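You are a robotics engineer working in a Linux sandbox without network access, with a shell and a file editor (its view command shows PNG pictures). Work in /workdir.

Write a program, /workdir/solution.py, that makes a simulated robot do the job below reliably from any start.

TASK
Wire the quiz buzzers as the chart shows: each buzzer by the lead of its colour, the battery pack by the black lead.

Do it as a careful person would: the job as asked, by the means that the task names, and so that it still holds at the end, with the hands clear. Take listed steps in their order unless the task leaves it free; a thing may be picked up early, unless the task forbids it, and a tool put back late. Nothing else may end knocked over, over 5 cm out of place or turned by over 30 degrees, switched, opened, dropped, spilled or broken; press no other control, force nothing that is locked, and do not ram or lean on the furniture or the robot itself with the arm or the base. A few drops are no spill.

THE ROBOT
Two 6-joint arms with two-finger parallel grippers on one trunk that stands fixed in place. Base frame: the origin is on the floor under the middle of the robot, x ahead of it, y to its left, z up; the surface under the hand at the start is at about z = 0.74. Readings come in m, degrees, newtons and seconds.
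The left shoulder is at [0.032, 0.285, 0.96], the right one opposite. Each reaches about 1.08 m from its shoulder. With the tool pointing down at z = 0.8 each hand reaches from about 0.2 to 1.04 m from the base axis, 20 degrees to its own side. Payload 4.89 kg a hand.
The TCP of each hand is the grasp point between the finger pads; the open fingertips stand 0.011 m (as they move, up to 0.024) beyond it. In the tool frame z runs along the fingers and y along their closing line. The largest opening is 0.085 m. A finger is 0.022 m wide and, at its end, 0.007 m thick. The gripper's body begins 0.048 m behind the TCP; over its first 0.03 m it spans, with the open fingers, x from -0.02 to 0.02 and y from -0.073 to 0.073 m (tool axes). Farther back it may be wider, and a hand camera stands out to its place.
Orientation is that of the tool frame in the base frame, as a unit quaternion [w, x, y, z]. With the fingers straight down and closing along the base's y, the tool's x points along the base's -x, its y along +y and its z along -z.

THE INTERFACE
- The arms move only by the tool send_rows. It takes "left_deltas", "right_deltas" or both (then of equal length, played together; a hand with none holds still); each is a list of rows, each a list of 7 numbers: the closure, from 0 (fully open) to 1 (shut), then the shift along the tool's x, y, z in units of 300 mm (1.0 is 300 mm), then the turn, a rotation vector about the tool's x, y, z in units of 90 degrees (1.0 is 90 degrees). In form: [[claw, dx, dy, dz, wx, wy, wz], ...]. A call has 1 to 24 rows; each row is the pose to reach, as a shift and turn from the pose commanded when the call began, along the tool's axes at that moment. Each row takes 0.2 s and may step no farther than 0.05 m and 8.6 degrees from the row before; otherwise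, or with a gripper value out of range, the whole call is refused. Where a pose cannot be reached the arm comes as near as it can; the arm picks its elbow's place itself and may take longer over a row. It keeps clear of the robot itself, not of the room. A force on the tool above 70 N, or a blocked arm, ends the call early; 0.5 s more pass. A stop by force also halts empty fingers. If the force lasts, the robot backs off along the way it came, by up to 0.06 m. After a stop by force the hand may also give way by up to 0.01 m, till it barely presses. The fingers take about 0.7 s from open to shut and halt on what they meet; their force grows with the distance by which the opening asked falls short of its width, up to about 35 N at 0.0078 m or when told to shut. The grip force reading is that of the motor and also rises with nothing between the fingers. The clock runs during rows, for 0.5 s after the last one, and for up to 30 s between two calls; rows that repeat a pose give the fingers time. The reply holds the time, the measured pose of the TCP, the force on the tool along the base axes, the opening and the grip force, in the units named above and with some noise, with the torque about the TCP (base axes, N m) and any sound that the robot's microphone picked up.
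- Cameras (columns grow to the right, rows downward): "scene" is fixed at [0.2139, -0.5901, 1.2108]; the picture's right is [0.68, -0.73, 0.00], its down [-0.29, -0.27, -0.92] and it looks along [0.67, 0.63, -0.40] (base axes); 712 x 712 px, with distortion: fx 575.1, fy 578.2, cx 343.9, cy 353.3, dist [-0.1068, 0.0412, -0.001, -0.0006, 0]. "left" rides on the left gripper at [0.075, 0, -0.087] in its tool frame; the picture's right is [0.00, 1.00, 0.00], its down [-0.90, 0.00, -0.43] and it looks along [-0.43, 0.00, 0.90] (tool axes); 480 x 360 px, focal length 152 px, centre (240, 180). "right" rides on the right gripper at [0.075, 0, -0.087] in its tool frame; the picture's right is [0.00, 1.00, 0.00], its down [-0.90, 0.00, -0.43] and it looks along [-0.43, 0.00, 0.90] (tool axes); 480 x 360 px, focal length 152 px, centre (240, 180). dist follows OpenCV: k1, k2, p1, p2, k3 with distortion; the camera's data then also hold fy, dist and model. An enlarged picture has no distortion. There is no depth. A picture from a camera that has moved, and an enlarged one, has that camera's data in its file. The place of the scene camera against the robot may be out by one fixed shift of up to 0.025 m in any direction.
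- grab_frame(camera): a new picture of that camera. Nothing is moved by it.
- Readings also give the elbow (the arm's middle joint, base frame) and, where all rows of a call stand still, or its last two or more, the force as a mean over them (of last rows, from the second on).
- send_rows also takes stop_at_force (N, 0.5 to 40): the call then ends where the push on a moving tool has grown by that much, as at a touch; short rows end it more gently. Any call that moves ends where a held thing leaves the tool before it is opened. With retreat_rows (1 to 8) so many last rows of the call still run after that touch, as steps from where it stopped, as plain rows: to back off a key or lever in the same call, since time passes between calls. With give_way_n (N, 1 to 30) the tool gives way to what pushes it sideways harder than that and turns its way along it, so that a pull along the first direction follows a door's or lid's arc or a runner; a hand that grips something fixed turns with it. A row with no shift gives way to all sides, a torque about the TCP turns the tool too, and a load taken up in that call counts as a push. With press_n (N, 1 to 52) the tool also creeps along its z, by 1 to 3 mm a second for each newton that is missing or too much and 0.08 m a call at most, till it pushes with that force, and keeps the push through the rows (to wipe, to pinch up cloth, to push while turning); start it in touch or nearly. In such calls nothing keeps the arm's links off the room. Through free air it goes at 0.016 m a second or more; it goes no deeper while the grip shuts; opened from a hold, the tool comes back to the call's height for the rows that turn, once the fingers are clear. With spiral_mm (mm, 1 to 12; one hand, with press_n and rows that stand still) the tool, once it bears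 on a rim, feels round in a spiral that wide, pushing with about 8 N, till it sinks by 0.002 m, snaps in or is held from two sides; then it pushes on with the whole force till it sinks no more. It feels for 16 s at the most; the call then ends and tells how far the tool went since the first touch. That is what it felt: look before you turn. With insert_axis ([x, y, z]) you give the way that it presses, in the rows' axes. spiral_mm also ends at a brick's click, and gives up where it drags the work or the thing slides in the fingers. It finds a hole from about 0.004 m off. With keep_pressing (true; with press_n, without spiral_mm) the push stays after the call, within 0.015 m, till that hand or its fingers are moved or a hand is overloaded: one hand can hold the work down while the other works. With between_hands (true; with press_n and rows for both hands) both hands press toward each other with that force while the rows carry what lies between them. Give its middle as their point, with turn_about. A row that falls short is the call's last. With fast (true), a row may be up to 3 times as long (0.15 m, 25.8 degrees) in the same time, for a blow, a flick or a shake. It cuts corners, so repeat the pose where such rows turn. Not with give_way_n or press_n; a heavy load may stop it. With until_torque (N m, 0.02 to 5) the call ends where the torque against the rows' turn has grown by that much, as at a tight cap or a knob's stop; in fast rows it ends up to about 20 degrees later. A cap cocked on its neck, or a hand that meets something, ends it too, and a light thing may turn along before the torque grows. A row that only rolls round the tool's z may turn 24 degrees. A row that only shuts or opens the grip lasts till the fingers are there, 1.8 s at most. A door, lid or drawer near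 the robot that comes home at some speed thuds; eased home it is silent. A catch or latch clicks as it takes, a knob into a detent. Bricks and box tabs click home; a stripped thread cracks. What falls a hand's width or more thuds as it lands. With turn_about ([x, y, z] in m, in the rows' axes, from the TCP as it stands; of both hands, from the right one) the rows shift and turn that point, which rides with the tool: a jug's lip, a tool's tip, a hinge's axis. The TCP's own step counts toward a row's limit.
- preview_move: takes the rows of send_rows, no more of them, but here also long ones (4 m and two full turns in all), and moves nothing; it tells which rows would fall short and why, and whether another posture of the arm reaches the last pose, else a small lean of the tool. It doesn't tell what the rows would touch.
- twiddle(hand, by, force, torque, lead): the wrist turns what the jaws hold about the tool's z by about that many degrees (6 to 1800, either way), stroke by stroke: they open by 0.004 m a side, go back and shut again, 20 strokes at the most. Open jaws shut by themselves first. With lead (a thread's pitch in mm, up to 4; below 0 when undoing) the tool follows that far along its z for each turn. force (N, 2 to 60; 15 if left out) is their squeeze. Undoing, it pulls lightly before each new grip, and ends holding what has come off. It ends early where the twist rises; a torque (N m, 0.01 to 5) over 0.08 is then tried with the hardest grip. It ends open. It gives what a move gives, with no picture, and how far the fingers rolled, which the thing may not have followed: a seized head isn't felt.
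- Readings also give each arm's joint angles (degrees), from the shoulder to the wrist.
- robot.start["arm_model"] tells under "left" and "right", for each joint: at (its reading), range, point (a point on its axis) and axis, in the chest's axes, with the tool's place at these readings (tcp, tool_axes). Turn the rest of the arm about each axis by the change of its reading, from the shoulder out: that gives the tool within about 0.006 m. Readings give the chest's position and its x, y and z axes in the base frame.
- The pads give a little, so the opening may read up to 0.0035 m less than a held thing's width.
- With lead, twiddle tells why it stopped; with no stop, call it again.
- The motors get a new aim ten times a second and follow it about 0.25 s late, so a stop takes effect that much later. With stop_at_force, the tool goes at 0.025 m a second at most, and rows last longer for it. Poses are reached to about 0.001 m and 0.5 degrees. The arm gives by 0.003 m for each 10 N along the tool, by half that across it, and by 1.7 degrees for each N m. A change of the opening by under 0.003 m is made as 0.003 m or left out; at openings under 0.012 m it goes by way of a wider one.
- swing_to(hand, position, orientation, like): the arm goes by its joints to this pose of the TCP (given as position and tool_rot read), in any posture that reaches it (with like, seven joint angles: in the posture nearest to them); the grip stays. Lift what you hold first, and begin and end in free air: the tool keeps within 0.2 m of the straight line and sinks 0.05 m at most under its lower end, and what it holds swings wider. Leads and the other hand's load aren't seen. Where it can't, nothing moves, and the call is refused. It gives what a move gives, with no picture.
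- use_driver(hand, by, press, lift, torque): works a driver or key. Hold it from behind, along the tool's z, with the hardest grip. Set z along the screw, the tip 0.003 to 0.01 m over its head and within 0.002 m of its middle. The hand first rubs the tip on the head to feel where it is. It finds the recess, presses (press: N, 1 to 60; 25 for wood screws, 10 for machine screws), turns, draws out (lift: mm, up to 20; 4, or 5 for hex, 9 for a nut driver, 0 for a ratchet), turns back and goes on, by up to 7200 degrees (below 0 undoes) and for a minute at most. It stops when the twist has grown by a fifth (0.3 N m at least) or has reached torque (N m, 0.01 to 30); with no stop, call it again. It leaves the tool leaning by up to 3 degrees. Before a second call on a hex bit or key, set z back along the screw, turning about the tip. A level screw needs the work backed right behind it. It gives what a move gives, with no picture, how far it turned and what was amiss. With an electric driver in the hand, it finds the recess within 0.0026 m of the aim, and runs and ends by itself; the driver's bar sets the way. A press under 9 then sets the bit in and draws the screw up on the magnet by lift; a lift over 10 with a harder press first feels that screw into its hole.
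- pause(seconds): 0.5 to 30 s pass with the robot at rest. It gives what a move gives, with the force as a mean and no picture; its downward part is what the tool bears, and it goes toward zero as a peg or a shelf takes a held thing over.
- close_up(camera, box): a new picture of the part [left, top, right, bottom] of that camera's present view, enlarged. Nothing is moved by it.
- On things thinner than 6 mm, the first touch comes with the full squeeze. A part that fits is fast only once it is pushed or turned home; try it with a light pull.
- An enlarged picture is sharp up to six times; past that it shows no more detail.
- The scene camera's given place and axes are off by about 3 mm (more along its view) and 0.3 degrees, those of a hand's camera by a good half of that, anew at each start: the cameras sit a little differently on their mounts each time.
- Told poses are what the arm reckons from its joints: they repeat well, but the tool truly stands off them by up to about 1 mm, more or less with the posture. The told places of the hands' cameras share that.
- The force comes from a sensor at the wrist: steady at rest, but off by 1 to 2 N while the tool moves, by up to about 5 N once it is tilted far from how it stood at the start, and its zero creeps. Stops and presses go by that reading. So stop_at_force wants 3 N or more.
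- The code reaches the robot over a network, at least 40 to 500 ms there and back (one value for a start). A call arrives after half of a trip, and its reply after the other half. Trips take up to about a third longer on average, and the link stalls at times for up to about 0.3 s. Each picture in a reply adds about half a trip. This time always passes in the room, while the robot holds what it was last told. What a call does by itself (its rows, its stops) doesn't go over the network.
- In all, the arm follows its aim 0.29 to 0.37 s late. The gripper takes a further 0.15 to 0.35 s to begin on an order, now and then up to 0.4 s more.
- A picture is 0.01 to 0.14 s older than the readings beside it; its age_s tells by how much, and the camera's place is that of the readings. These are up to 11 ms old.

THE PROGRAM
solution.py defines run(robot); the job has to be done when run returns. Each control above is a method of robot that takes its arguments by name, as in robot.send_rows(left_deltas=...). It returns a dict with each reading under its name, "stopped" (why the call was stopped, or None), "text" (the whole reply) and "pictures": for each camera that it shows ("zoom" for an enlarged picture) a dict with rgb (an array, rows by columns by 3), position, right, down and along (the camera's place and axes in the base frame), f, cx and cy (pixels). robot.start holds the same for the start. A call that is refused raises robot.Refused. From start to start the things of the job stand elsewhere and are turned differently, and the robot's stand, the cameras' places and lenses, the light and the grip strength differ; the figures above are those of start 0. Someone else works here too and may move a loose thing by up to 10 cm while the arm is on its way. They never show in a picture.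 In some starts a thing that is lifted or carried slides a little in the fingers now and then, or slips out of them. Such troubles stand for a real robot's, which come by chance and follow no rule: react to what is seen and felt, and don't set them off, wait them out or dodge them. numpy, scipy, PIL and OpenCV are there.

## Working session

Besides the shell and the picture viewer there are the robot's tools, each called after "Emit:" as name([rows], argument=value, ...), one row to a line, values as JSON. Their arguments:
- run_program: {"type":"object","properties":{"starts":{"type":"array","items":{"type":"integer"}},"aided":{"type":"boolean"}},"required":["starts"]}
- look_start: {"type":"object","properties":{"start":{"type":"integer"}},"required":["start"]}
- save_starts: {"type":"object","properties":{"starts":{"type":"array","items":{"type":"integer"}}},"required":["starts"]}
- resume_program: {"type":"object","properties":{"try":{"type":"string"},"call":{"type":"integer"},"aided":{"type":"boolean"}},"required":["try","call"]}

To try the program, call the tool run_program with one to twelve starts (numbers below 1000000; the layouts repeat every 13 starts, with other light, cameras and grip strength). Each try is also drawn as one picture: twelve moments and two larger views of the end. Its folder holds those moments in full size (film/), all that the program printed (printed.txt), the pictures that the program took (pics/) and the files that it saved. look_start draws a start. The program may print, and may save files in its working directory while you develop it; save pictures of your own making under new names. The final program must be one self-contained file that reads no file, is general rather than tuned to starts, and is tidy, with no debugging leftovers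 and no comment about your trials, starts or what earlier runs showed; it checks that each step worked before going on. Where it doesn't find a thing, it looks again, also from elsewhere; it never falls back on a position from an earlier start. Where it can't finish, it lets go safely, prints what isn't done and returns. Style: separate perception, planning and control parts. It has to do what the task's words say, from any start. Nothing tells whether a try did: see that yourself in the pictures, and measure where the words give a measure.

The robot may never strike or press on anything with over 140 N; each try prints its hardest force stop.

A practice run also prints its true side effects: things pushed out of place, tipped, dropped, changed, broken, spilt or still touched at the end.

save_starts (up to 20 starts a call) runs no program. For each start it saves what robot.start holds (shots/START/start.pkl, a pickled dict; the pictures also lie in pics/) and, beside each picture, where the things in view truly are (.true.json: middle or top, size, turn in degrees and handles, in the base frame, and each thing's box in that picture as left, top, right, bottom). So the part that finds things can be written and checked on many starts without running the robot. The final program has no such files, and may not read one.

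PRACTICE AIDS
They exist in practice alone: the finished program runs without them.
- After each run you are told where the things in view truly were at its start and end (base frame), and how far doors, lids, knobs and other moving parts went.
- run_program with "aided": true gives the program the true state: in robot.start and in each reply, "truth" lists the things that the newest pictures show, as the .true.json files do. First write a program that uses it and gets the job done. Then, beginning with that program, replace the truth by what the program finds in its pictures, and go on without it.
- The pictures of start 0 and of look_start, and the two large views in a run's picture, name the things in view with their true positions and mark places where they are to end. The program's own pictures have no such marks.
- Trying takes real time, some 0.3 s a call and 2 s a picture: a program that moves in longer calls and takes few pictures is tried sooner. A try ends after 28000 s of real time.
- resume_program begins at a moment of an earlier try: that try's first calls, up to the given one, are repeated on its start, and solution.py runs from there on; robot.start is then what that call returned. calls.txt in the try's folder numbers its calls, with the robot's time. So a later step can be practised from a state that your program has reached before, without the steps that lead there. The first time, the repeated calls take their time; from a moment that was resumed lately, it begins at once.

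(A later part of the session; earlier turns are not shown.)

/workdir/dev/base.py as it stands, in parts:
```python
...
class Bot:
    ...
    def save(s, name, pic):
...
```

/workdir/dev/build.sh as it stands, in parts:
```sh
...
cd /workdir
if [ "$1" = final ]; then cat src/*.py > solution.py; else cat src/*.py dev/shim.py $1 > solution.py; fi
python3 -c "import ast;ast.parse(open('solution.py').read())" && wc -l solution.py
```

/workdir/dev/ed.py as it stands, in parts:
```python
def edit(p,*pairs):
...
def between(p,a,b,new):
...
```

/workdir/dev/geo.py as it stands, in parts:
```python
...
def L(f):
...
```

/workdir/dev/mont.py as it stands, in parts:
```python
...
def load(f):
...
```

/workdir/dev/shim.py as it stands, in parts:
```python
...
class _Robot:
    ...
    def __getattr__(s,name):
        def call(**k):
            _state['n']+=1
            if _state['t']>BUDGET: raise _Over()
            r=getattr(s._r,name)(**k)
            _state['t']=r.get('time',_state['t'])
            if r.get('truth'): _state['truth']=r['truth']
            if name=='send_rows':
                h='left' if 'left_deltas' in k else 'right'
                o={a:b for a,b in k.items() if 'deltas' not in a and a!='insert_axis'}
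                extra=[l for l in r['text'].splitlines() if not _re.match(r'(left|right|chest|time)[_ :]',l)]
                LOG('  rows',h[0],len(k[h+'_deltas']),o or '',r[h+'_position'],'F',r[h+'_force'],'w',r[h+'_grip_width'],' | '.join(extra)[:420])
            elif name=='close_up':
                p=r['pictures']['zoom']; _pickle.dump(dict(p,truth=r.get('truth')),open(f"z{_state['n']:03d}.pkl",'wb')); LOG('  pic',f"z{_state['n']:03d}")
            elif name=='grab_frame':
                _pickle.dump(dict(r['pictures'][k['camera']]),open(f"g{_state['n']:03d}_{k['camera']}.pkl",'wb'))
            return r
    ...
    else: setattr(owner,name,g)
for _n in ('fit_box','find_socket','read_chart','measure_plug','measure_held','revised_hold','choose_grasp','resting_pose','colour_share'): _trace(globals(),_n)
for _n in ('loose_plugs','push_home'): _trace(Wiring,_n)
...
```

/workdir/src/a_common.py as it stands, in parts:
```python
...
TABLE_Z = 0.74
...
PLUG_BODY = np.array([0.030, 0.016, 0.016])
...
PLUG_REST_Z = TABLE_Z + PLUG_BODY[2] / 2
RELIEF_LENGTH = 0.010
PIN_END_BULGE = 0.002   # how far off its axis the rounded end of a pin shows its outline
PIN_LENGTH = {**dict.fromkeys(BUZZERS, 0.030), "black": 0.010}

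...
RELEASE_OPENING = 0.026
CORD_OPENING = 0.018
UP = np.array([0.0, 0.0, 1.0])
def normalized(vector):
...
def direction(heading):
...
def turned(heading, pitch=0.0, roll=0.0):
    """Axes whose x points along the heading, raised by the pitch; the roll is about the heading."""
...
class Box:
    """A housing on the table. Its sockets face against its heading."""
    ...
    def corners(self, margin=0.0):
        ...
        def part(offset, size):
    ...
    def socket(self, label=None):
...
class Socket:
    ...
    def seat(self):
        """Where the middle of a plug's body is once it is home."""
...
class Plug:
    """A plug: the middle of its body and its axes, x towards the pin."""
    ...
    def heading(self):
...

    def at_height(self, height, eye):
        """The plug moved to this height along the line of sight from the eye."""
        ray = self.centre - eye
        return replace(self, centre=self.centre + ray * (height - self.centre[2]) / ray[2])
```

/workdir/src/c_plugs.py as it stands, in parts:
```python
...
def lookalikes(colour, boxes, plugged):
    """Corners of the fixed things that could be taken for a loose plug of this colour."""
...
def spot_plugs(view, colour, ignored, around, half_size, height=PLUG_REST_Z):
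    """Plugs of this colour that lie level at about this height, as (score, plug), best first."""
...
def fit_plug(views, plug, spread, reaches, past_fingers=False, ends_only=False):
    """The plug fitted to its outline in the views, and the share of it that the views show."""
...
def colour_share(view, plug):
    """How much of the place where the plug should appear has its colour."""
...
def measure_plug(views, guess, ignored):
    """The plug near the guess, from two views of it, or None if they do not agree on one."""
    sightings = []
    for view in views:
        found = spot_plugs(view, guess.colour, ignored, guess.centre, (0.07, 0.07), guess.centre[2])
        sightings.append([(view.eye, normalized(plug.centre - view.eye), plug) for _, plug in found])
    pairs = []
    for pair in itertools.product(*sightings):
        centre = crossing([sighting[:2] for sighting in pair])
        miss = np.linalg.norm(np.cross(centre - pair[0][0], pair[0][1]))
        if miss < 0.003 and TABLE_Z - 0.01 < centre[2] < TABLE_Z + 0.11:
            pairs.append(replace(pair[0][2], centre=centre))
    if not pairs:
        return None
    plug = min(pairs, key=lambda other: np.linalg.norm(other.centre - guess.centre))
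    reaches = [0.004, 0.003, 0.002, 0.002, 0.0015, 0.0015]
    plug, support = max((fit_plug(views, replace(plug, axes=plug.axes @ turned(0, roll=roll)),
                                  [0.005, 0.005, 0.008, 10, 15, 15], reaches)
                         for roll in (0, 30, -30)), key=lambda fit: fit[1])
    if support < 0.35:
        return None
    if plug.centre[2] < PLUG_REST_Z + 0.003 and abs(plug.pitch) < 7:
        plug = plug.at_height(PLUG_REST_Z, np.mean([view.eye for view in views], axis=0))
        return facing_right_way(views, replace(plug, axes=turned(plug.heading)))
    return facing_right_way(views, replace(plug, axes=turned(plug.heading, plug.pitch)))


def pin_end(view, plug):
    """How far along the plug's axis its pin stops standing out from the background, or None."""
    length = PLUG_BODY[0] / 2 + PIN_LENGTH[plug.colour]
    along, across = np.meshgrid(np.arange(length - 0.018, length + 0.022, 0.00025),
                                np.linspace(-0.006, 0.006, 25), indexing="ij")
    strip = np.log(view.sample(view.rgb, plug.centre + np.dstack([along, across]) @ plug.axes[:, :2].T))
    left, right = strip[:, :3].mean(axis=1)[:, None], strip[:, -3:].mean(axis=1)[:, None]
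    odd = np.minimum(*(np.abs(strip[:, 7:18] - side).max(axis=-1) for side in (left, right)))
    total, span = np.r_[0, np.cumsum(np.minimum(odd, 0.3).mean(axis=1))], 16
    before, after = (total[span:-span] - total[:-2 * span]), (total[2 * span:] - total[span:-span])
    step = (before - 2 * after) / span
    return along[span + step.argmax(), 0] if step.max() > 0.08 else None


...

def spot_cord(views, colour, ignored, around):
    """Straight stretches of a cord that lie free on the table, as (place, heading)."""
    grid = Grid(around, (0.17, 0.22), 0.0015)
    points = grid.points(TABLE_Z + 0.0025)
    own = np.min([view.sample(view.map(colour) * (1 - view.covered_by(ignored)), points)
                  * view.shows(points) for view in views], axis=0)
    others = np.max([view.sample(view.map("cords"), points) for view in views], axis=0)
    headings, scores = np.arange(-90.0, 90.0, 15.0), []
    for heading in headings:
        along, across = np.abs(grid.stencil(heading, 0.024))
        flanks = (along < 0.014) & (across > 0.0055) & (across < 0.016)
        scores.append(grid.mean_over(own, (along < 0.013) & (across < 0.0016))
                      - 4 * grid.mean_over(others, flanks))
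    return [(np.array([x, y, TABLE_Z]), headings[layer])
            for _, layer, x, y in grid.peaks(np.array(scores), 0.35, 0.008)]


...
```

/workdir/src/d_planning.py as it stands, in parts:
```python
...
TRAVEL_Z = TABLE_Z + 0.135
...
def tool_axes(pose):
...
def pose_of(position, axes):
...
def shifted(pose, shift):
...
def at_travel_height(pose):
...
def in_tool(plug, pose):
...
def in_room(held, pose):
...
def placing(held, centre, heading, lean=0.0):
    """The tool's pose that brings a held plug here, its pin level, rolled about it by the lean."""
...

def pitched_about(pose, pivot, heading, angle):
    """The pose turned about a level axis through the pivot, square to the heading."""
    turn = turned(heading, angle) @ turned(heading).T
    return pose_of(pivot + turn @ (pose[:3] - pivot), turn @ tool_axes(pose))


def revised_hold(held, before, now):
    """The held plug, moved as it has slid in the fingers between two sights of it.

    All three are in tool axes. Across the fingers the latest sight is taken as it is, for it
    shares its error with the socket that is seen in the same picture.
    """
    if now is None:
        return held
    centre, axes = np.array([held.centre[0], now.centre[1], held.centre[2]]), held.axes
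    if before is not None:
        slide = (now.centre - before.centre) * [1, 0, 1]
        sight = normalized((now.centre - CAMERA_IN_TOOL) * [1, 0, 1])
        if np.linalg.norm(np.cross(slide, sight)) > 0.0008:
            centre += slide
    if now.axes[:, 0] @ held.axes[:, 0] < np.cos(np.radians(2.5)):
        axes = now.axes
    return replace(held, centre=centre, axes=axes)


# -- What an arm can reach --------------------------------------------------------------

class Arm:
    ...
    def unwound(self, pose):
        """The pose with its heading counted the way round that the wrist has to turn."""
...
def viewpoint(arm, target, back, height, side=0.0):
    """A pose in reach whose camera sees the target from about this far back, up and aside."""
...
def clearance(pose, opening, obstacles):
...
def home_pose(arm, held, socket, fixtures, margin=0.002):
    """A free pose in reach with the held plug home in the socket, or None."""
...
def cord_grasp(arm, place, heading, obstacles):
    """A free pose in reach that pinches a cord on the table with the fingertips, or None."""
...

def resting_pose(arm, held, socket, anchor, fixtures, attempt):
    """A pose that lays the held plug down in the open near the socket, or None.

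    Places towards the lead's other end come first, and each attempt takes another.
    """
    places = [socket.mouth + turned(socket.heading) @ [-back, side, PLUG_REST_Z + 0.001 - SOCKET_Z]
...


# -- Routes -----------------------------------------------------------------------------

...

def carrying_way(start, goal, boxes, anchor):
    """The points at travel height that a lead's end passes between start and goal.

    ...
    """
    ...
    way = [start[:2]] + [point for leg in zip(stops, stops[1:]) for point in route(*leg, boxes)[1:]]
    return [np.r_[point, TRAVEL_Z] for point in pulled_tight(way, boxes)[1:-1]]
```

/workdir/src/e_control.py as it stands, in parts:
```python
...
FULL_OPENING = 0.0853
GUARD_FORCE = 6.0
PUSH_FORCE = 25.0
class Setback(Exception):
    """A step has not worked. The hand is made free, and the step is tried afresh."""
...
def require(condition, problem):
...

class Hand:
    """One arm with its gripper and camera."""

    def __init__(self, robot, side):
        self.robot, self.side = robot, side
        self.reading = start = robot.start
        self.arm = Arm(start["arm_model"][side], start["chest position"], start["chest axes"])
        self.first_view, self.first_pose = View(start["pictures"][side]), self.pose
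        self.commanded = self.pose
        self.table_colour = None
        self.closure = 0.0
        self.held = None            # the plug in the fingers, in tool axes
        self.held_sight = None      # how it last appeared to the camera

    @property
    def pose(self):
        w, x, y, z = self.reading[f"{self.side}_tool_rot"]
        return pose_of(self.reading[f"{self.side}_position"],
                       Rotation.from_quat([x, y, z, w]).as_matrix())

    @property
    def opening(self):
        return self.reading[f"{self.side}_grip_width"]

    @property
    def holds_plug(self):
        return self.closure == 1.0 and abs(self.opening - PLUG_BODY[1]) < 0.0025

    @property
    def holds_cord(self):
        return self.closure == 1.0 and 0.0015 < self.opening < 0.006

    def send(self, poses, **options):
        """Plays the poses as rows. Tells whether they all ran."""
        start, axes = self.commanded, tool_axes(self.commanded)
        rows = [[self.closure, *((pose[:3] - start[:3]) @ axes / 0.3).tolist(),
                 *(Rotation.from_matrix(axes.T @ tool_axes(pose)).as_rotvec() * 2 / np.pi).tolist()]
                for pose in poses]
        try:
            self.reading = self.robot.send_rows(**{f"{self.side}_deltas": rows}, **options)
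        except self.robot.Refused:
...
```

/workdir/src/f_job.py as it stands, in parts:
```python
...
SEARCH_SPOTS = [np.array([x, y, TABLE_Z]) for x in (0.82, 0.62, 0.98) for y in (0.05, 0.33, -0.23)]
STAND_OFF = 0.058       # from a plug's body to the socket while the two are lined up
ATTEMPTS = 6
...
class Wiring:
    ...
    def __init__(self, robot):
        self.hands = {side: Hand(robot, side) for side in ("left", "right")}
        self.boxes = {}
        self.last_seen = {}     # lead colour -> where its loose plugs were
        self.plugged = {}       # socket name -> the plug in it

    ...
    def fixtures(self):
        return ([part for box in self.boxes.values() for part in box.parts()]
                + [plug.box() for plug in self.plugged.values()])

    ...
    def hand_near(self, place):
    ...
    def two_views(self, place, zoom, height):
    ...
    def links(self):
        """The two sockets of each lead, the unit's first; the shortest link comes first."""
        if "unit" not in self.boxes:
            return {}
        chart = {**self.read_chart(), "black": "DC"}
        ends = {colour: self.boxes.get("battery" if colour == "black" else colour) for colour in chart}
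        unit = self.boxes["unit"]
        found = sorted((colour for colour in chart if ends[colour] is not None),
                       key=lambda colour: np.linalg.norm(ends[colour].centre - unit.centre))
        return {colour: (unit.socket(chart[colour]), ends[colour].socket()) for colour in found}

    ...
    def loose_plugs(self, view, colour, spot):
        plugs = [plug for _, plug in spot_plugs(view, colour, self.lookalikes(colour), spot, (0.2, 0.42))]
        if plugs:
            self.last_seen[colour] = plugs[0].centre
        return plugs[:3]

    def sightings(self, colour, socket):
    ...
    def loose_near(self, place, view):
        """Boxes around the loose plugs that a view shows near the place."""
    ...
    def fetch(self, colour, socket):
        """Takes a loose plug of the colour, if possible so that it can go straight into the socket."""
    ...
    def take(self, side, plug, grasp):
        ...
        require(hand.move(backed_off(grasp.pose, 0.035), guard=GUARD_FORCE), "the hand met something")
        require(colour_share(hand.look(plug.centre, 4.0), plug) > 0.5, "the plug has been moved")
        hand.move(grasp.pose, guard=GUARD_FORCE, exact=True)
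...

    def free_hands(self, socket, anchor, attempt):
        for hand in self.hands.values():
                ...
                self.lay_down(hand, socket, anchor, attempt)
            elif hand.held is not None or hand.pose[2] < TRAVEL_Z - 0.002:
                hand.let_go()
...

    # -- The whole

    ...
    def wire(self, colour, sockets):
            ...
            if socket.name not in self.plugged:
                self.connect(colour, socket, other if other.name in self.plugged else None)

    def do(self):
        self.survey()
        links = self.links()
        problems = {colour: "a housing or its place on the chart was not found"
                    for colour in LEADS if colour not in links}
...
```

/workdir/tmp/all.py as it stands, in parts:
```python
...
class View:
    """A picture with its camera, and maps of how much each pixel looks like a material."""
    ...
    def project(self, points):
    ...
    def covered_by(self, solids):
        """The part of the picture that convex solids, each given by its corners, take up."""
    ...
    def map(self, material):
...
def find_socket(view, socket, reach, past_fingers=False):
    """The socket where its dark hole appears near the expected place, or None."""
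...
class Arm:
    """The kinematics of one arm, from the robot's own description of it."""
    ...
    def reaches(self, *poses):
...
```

```bash
cd /workdir && python3 - <<'E'
import sys; sys.path.insert(0,'/workdir/dev')
from lib import *
import pickle
st=pickle.load(open('/workdir/shots/0/start.pkl','rb'))
arms={s:Arm(st['arm_model'][s],st['chest position'],st['chest axes']) for s in('left','right')}
a=arms['right']
for z in (1.15,1.25,1.35,1.40):
  print(z,[(x,y,[p for p in (0,15,30,45,60) if a.reaches(np.array([x,y,z,0,p,0]))][:1]) for x,y in ((.62,.1),(.62,-.05),(.75,-.4),(.8,-.1),(.85,-.25),(.92,-.3),(.95,-.12))])
print(a.limits)
E
python3 - <<'E'
from PIL import Image
im=Image.open('/workdir/runs/010_start3/film.png'); print(im.size); w,h=im.size
im.crop((0,int(h*0.55),w,h)).resize((w*3//4,int(h*0.45)*3//4)).save('/workdir/tmp/a.png')
E
```

```text
1.15 [(0.62, 0.1, [0]), (0.62, -0.05, [0]), (0.75, -0.4, [0]), (0.8, -0.1, [15]), (0.85, -0.25, [15]), (0.92, -0.3, [15]), (0.95, -0.12, [30])]
1.25 [(0.62, 0.1, [15]), (0.62, -0.05, [0]), (0.75, -0.4, [0]), (0.8, -0.1, [30]), (0.85, -0.25, [30]), (0.92, -0.3, [30]), (0.95, -0.12, [45])]
1.35 [(0.62, 0.1, [30]), (0.62, -0.05, [15]), (0.75, -0.4, [15]), (0.8, -0.1, [45]), (0.85, -0.25, [30]), (0.92, -0.3, [45]), (0.95, -0.12, [60])]
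1.4 [(0.62, 0.1, [45]), (0.62, -0.05, [30]), (0.75, -0.4, [30]), (0.8, -0.1, [45]), (0.85, -0.25, [45]), (0.92, -0.3, [60]), (0.95, -0.12, [])]
[[-167.  167.]
 [ -92.  109.]
 [  16.  150.]
 [ -63.  270.]
 [-167.  167.]
 [-172.  172.]]
(1280, 1000)
```

View /workdir/tmp/a.png

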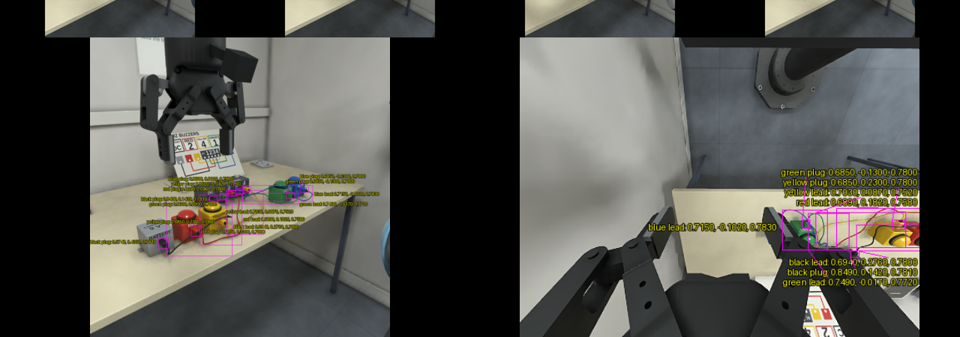

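```bash
cd /workdir && python3 - <<'E'
import sys; sys.path.insert(0,'dev')
from ed import *
edit('a_common.py','''PIN_END_BULGE = 0.002   # how far off its axis the rounded end of a pin shows its outline
''','',
'''PIN_LENGTH = {''','''HANGING_LENGTH = 0.575  # from the fingers that hold one plug down to the tip of the other
PIN_LENGTH = {''',
'''    def at_height(self''','''    def cord_box(self):
        """The room that the cord takes as it bends away from the plug."""
        return Box(self.colour, self.at(-0.033), self.heading, np.array([0.036, 0.016, 0.016]))

    def at_height(self''')
between('c_plugs.py','def pin_end(','def spot_cord(','''def held_offset(view, plug):
    """How far ahead and to the left of its reckoned place a held plug appears, or None."""
    seen, _ = fit_plug([view], plug, [0.008, 0, 0, 0, 0, 0], [0.009, 0.005], True, ends_only=True)
    seen, _ = fit_plug([view], seen, [0.003, 0.003, 0, 0, 0, 0], [0.004, 0.002, 0.0015, 0.001], True)
    return (seen.centre - plug.centre) @ plug.axes[:, :2] if colour_share(view, seen) > 0.4 else None


''')
edit('c_plugs.py','plug.centre[2] < PLUG_REST_Z + 0.003 and abs(plug.pitch) < 7','plug.centre[2] < PLUG_REST_Z + 0.006 and abs(plug.pitch) < 11')
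between('d_planning.py','def revised_hold(','# -- What an arm','''def slid_in_height(plug, ahead, eye):
    """The plug raised or lowered by what makes it appear this much further ahead."""
    sight = plug.centre + ahead * plug.axes[:, 0] - eye
    return replace(plug, centre=plug.centre - ahead * sight[2] / (sight @ plug.axes[:, 0]) * UP)


''')
between('d_planning.py','def pitched_about(','def slid_in_height','''def swung_about(pose, pivot, heading, pitch, yaw):
    """The pose turned about a pivot, up and to the left as seen along the heading."""
    turn = turned(heading + yaw, pitch) @ turned(heading).T
    return pose_of(pivot + turn @ (pose[:3] - pivot), turn @ tool_axes(pose))


''')
between('d_planning.py','def resting_pose(','# -- Routes','''def resting_pose(arm, held, places, heading, fixtures):
    """A free pose in reach that lays the held plug down at one of the places, or None."""
    for turn, place in itertools.product((0, 45, -45, 90, -90, 135, -135), places):
        pose = placing(held, np.r_[place[:2], PLUG_REST_Z + 0.001], heading + turn)
        if clearance(pose, RELEASE_OPENING, fixtures) > 0.006 and arm.reaches(pose):
            return pose
    return None


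class Clearing:
    """The open patch of table before the unit, between the other housings and the table's edge."""

    def __init__(self, boxes):
        self.unit = boxes["unit"]
        fronts = [((box.socket().mouth - self.unit.centre) @ self.unit.axes)[0]
                  for box in boxes.values() if box is not self.unit]
        self.ahead = min(fronts, default=-0.2) - 0.07

    def at(self, ahead=0.0, left=0.0, height=TABLE_Z):
        return np.r_[(self.unit.centre + self.unit.axes @ [self.ahead + ahead, left, 0.0])[:2], height]

    def side_of(self, place):
        return np.sign((place - self.unit.centre) @ self.unit.axes[:, 1])

    def is_near(self, place):
        """Whether the place is on the part of the table where the leads can lie."""
        ahead, left, _ = (place - self.unit.centre) @ self.unit.axes
        return self.ahead - 0.065 < ahead < 0.2 and abs(left) < 0.62


def hanging_pose(arm, place):
    """A pose in reach, over the place if it can be, from which a whole lead hangs free."""
    for nearer, pitch in itertools.product(np.arange(0.0, 0.3, 0.04), (45, 60)):
        pose = np.r_[place[0] - nearer, place[1], TABLE_Z + HANGING_LENGTH + 0.08, 0.0, pitch, 0.0]
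        if arm.reaches(pose):
            return pose
    return None


def laying_way(clearing, side):
    """The points that lay a hanging lead down in a curve, its lower plug in the clearing.

    That plug comes to point to the given side, where its socket is.
    """
    return [clearing.at(ahead, -side * across, TABLE_Z + HANGING_LENGTH - lowered)
            for ahead, across, lowered in ((0.0, -0.04, -0.01), (0.01, 0.11, 0.17), (0.09, 0.06, 0.28))]


''')
edit('d_planning.py','''def carrying_way(start, goal, boxes, anchor):
    """The points at travel height that''','''def carrying_way(start, goal, boxes, anchor):
    """The points at the goal's height that''',
'np.r_[point, TRAVEL_Z] for point in pulled_tight','np.r_[point, goal[2]] for point in pulled_tight')
between('e_control.py','class Hand:',None,'''class Hand:
    """One arm with its gripper and camera."""

    def __init__(self, robot, side):
        self.robot, self.side = robot, side
        self.reading = start = robot.start
        self.arm = Arm(start["arm_model"][side], start["chest position"], start["chest axes"])
        self.first_view, self.first_pose = View(start["pictures"][side]), self.pose
        self.table_colour = None
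        self.closure = 0.0
        self.held = None            # the plug in the fingers, in tool axes
        self.held_ahead = None      # how far ahead of that it appeared when it was taken
        self.squints = []           # how far to the left of the fingers' middle held plugs appeared

    @property
    def pose(self):
        w, x, y, z = self.reading[f"{self.side}_tool_rot"]
        return pose_of(self.reading[f"{self.side}_position"],
                       Rotation.from_quat([x, y, z, w]).as_matrix())

    @property
    def opening(self):
        return self.reading[f"{self.side}_grip_width"]

    @property
    def plug(self):
        return in_room(self.held, self.pose)

    @property
    def holds_plug(self):
        return self.closure == 1.0 and abs(self.opening - PLUG_BODY[1]) < 0.0025

    @property
    def holds_cord(self):
        return self.closure == 1.0 and 0.0015 < self.opening < 0.006

    @property
    def is_low(self):
        return self.pose[2] < TRAVEL_Z - 0.008

    def off(self, pose):
        """How far the tool is from the pose; a degree counts as two millimetres."""
        turn = Rotation.from_matrix(tool_axes(self.pose).T @ tool_axes(pose)).magnitude()
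        return max(np.linalg.norm(self.pose[:3] - pose[:3]), 0.002 * np.degrees(turn))

    def send(self, poses, **options):
        """Plays the poses as rows. Tells whether they all ran."""
        start, axes = self.pose, tool_axes(self.pose)
        rows = [[self.closure, *((pose[:3] - start[:3]) @ axes / 0.3).tolist(),
                 *(Rotation.from_matrix(axes.T @ tool_axes(pose)).as_rotvec() * 2 / np.pi).tolist()]
                for pose in poses]
        try:
            self.reading = self.robot.send_rows(**{f"{self.side}_deltas": rows}, **options)
        except self.robot.Refused:
            return False
        return not self.reading["stopped"]

    def follow(self, points, goal, step, **options):
        """Passes the points, a step to a row, and turns evenly on the way to the goal."""
        start, goal = self.arm.unwound(self.pose), self.arm.unwound(goal)
        points = np.vstack([start[:3], *points, goal[:3]])
        covered = np.cumsum(np.linalg.norm(np.diff(points, axis=0), axis=1) + 1e-6)
        path = [start]
        for point, share in zip(points[1:], covered / covered[-1]):
            corner = np.r_[point, start[3:] + (goal[3:] - start[3:]) * share]
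            change = corner - path[-1]
            count = max(np.linalg.norm(change[:3]) / step, np.abs(change[3:]).sum() / 6.5)
            path.extend(np.linspace(path[-1], corner, int(count) + 2)[1:])
        parts = (path[first:first + 22] for first in range(1, len(path), 22))
        return all(self.send(part + part[-1:] * 2, **options) for part in parts)

    def move(self, goal, via=(), guard=None, step=0.04, within=0.006):
        """Goes to the goal through the via points. Tells whether it got there.

        With a guard it goes slowly and stops at that force; among the things it always has one.
        """
        guard = guard or (GUARD_FORCE if self.is_low else None)
        options = {"step": 0.025, "stop_at_force": guard} if guard else {"step": step}
        if not self.follow(via, goal, **options):
            return False
        if self.off(goal) > within and not self.follow([], goal, **options):
            return False
        return self.off(goal) < 0.008

    def aim_fingers(self, opening):
        """Sets the opening that the next rows ask for."""
        self.closure = float(np.clip(1 - opening / FULL_OPENING, 0, 1))

    def grip(self, opening):
        self.aim_fingers(opening)
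        self.send([self.pose] * 3)

    def press(self, along, force, poses, **options):
        """Pushes the tool along a direction of the room. Tells whether something snapped home."""
        axis = (along @ tool_axes(self.pose)).tolist()
        self.send(poses, press_n=force, insert_axis=axis, **options)
        return any(line.startswith("heard") and ("snap" in line or "click" in line)
                   for line in self.reading["text"].splitlines())

    def look(self, target, zoom):
        """An enlarged picture around the target."""
        if self.table_colour is None:
            whole = self.robot.grab_frame(camera=self.side)["pictures"][self.side]
            self.table_colour = View(whole).table_colour
        local = (target - self.pose[:3]) @ tool_axes(self.pose)
        pixel = self.first_view.project(self.first_pose[:3] + tool_axes(self.first_pose) @ local)
        whole = np.array(self.first_view.shape[::-1])
        size = np.round(whole / zoom)
        corner = np.clip(np.round(pixel - size / 2), 0, whole - size)
        reply = self.robot.close_up(camera=self.side, box=[int(v) for v in (*corner, *(corner + size))])
        return View(reply["pictures"]["zoom"], self.table_colour)

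    def look_at(self, target, zoom, back, height, side=0.0):
        """Goes to a viewpoint with open fingers and looks at the target."""
        pose = viewpoint(self.arm, target, back, height, side)
        require(pose is not None, "no viewpoint is in reach")
        require(self.rise(), "the hand is caught")
        self.aim_fingers(FULL_OPENING)
        require(self.move(pose, within=0.008), "the way to a viewpoint is blocked")
        return self.look(target, zoom)

    def rise(self, along_fingers=False):
        """Draws the fingers out from among the things, up to travel height."""
        for _ in range(3):
            if not self.is_low:
                return True
            _, closing, fingers = tool_axes(self.pose).T
            way = -fingers if along_fingers else normalized(UP - closing[2] * closing)
            clear = shifted(self.pose, min(0.05, TRAVEL_Z - self.pose[2]) * way)
            self.move(at_travel_height(clear), via=[clear[:3]], guard=1.5 * GUARD_FORCE)
            if self.closure == 1.0:
                break
            along_fingers = not along_fingers
        return not self.is_low

    def let_go(self, along_fingers=True):
        self.grip(RELEASE_OPENING)
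        self.held = None
        self.rise(along_fingers)

    def park(self):
        place = np.array([0.40, 0.47 if self.side == "left" else -0.47, 1.08, 0, 0, 0])
        if self.off(place) > 0.02 and self.rise():
            self.aim_fingers(FULL_OPENING)
            self.move(place, within=0.02)


''')
edit('f_job.py','''        self.boxes = {}
''','''        self.boxes = {}
        self.clearing = None
''',
'''                + [plug.box() for plug in self.plugged.values()])''','''                + [box for plug in self.plugged.values() for box in (plug.box(), plug.cord_box())])''',
'''        """The two sockets of each lead, the unit's first; the shortest link comes first."""
        if "unit" not in self.boxes:
            return {}
''','''        """The two sockets of each lead, the unit's first. Leads that lie in others' way come first."""
''',
'''        found = sorted((colour for colour in chart if ends[colour] is not None),
                       key=lambda colour: np.linalg.norm(ends[colour].centre - unit.centre))
''','''
        def remoteness(colour):
            lead = self.last_seen.get(colour, ends[colour].centre)
            return abs(ends[colour].centre - unit.centre)[1] + abs(lead - unit.centre)[1]

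        found = sorted((colour for colour in chart if ends[colour] is not None), key=remoteness)
''',
'''        plugs = [plug for _, plug in spot_plugs(view, colour, self.lookalikes(colour), spot, (0.2, 0.42))]
        if plugs:
            self.last_seen[colour] = plugs[0].centre
''','''        plugs = [plug for _, plug in spot_plugs(view, colour, self.lookalikes(colour), spot, (0.2, 0.42))
                 if self.clearing is None or self.clearing.is_near(plug.centre)]
        if plugs:
            self.last_seen[colour] = plugs[0].centre
''')
between('f_job.py','        require(colour_share(hand.look(plug.centre, 4.0), plug)','    def free_hands(','''        require(colour_share(hand.look(plug.centre, 4.0), plug) > 0.4, "the plug has been moved")
        hand.move(grasp.pose, within=0.0008)
        require(hand.off(grasp.pose) < 0.003, "the fingers came down on something")
        hand.grip(0.0)
        require(hand.holds_plug, "the fingers did not close on the plug alone")
        hand.held = grasp.held
        offset = held_offset(hand.look(hand.plug.centre, 4.0), hand.plug)
        hand.held_ahead = 0.0 if offset is None else offset[0]
        require(hand.rise(along_fingers=True) and hand.holds_plug, "the plug did not come up")
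        return hand

    def draw_out(self, colour, anchor):
        """Takes the lead by its cord and draws its loose plug into the clearing."""
        plug = self.last_seen.get(colour, self.clearing.at())
        around = np.r_[plug[:2] + 0.05 * normalized(self.clearing.at(0.12) - plug)[:2], TABLE_Z]
        views = self.two_views(around, 1.8, 0.28)
        hand = self.hand_near(around)
        obstacles = self.fixtures + self.loose_near(plug, views[-1])
        stretches = sorted(spot_cord(views, colour, self.lookalikes(colour), around),
                           key=lambda stretch: np.linalg.norm(stretch[0] - plug))
        poses = (cord_grasp(hand.arm, place, heading, obstacles) for place, heading in stretches
                 if np.linalg.norm(place - plug) > 0.04)
        pose = next((pose for pose in poses if pose is not None), None)
        require(pose is not None, "neither its plug nor its cord can be grasped")
        hand.aim_fingers(CORD_OPENING)
        require(hand.move(at_travel_height(pose)), "the way to the cord is blocked")
        hand.move(pose, guard=GUARD_FORCE, within=0.0008)
        require(hand.off(pose) < 0.003, "the fingers came down on something")
        hand.grip(0.0)
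        require(hand.holds_cord, "the fingers did not close on the cord alone")
        trailing = min(np.linalg.norm(pose[:2] - plug[:2]) + 0.03, 0.16)
        above = np.r_[self.clearing.at(0.02, -0.05, pose[2] + trailing + 0.03), pose[3:]]
        if hand.rise() and self.carry(hand, above, anchor):
            self.last_seen[colour] = self.clearing.at()
            end = self.clearing.at(0.02, trailing - 0.05, pose[2] + 0.012)
            hand.move(np.r_[end, pose[3:]], guard=GUARD_FORCE)
        hand.let_go()

    # -- Carrying

    def carry(self, hand, goal, anchor):
        """Brings what the hand holds to the goal, at travel height or above. Tells if it got there."""
        goal = at_travel_height(goal)
        via = carrying_way(hand.pose, goal, list(self.boxes.values()), anchor)
        return hand.move(goal, via, guard=GUARD_FORCE)

    def lift_over(self, hand, goal, other):
        """Lifts the whole lead by the held plug, and lays its other plug down in the clearing."""
        points = laying_way(self.clearing, self.clearing.side_of(other.mouth))
        up, over = hanging_pose(hand.arm, hand.pose), hanging_pose(hand.arm, points[0])
        require(up is not None and over is not None, "the lead cannot be lifted")
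        require(hand.move(np.r_[hand.pose[:2], TRAVEL_Z + 0.1, 0, 15, 0], guard=GUARD_FORCE)
                and hand.move(up, guard=GUARD_FORCE) and self.carry(hand, over, None),
                "the lead is caught")
        require(hand.holds_plug, "the plug slipped out of the fingers")
        self.last_seen[hand.held.colour] = self.clearing.at()
        require(hand.move(at_travel_height(goal), points, step=0.012), "the way down is blocked")

    def lead_round(self, hand, goal, anchor):
        """Carries a lead's second plug; if the cord catches, it is lifted off and led anew."""
        if not self.carry(hand, goal, anchor):
            above = anchor.mouth - 0.14 * direction(anchor.heading) + 0.36 * UP
            hand.move(np.r_[above, 0, 20, 0], guard=GUARD_FORCE)
            require(self.carry(hand, goal, None), "the lead is caught")

    # -- Plugging in

    def pose_before(self, hand, socket, distance):
        """The pose that holds the pin's tip this far in front of the socket."""
        require(hand.holds_plug, "the plug slipped out of the fingers")
        home = home_pose(hand.arm, hand.held, socket, self.fixtures, margin=0.0)
        require(home is not None, "the plug cannot be put in from this grasp")
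        return shifted(home, -(distance + PIN_LENGTH[hand.held.colour]) * direction(socket.heading))

    def line_up(self, hand, socket):
        """Looks at the held plug and the socket together. Returns the socket as the hand finds it."""
        require(hand.move(self.pose_before(hand, socket, STAND_OFF), guard=GUARD_FORCE),
                "the way down to the socket is blocked")
        view = hand.look((socket.mouth + hand.plug.centre) / 2, 3.5)
        offset = held_offset(view, hand.plug)
        if offset is not None and abs(offset[0] - hand.held_ahead) > 0.0025:
            hand.held = in_tool(slid_in_height(hand.plug, offset[0] - hand.held_ahead, view.eye), hand.pose)
        elif offset is not None and hand.held.colour != "black":
            hand.squints.append(offset[1])
        seen = find_socket(view, socket, 0.006, past_fingers=True)
        if seen is None:
            return socket
        left = direction(socket.heading + 90)
        aside = (seen.mouth - socket.mouth) @ left - np.median(hand.squints or [0.0])
        return replace(socket, mouth=socket.mouth + aside * left)

    def push_home(self, hand, socket):
        """Feels the pin into the socket and presses, rocking it if it jams. Tells whether it snapped."""
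        inward = direction(socket.heading)
        if hand.press(inward, PUSH_FORCE, [hand.pose] * 6, spiral_mm=4.0):
            return True
        if (hand.plug.tip - socket.mouth) @ inward < 0.003:
            return False
        for rock in ((0, 0), (3, 0), (-3, 2), (0, -4), (-3, 2), (6, 0)):
            poses = [swung_about(hand.pose, socket.mouth + 0.008 * inward, socket.heading, *angles)
                     for angles in np.outer(np.minimum(np.arange(1, 13) / 4, 1), rock)]
            if hand.press(inward, PUSH_FORCE, poses):
                return True
        return False

    def plug_in(self, hand, socket):
        colour, inward = hand.held.colour, direction(socket.heading)
        for height in (0.0, 0.005, -0.005):
            start = self.pose_before(hand, self.line_up(hand, socket), 0.006)
            hand.move(shifted(start, height * UP), within=0.0006)
            if self.push_home(hand, socket):
                self.plugged[socket.name] = Plug(colour, socket.seat(), turned(socket.heading))
                return hand.let_go(along_fingers=False)
            inside = (hand.plug.tip - socket.mouth) @ inward
            require(hand.move(shifted(hand.pose, -(inside + 0.012) * inward), guard=PUSH_FORCE),
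                    "the pin is stuck")
        raise Setback("the plug did not snap in")

    def lay_down(self, hand, socket, anchor, attempt):
        """Puts the held plug on the table, in the open if it can be brought there."""
        places = [self.clearing.at(0.10 if anchor is None else 0.01, left) for left in (0.0, 0.04, -0.04)]
        pose = resting_pose(hand.arm, hand.held, np.roll(places, -attempt, axis=0), socket.heading,
                            self.fixtures)
        if pose is None or not (hand.rise() and self.carry(hand, pose, anchor)):
            pose = shifted(hand.pose, (PLUG_REST_Z - hand.plug.centre[2]) * UP)
        hand.move(pose, guard=GUARD_FORCE)
        self.last_seen[hand.held.colour] = hand.pose[:3]
        hand.let_go()

''')
between('f_job.py','            elif hand.held is not None or','    # -- The whole','''            elif hand.held is not None or hand.is_low:
                hand.let_go()

    def connect(self, colour, socket, other):
        """Puts a loose plug of the lead into the socket; the other socket is for its other plug."""
        anchor = other if other.name in self.plugged else None
        problem, misses = None, 0
        for attempt in range(ATTEMPTS):
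            try:
                if misses >= 2:
                    misses = 0
                    self.draw_out(colour, anchor)
                misses += 1
                hand = self.fetch(colour, socket)
                misses = 0
                goal = self.pose_before(hand, socket, STAND_OFF)
                if anchor is None:
                    self.lift_over(hand, goal, other)
                else:
                    self.lead_round(hand, goal, anchor)
                return self.plug_in(hand, socket)
            except Setback as setback:
                problem = setback
                misses += isinstance(setback, OutOfGrasp)
                self.free_hands(socket, anchor, attempt)
        raise Setback(problem)

''')
edit('f_job.py','self.connect(colour, socket, other if other.name in self.plugged else None)','self.connect(colour, socket, other)',
'''STAND_OFF = 0.058       # from a plug's body to the socket while the two are lined up''','''STAND_OFF = 0.016       # from a pin's tip to the socket while the two are lined up''',
'''        links = self.links()
''','''        links = {}
        if "unit" in self.boxes:
            self.clearing = Clearing(self.boxes)
            links = self.links()
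''')
s=open('dev/shim.py').read()
s=s.replace("'measure_held','revised_hold',","'held_offset','slid_in_height',")
s=s.replace("'F',r[h+'_force'],","'F',r[h+'_force'],*(['T',r[h+'_torque']] if 'press_n' in k else []),")
s=s.replace(r"(left|right|chest|time)[_ :]",r"(left|right|chest|time|stops so far)[_ :]")
open('dev/shim.py','w').write(s)
E
python3 - <<'E'
import sys,re,glob; sys.path.insert(0,'/workdir/dev')
from lib import *
for s,n,c,h in ((3,304,[807.1,355.9,748],165.5),(17,372,[867.6,397.9,748],-172.5),(17,385,[867.4,399.5,748],-172)):
    D=f'/workdir/runs/010_start{s}/'; tc=View(L(glob.glob(D+'g*left.pkl')[0])).table_colour
    v=View(L(D+f'z{n:03d}.pkl'),tc); p=Plug('black',np.array(c)/1000,turned(h)); m=v.covered_by([p.box().corners(-0.002)])>0
    print(tc,colour_share(v,p),np.percentile(v.map('brightness')[m],[10,50,90]),np.median(v.rgb[m],axis=0),v.rgb[20,20])
E
```

```text
[160.5141 150.2311 126.4668] 0.4601427 [0.2406 0.5183 0.9727] [0.4397 0.4193 0.4002] [0.9394 0.8497 0.6783]
[178.8095 160.8773 130.8532] 0.48499283 [0.2085 0.5284 0.6217] [0.6273 0.6057 0.5724] [1.1032 1.0217 0.8361]
[178.8095 160.8773 130.8532] 0.463718 [0.2045 0.5325 0.6208] [0.6083 0.5872 0.5565] [1.0689 0.983  0.8056]
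```

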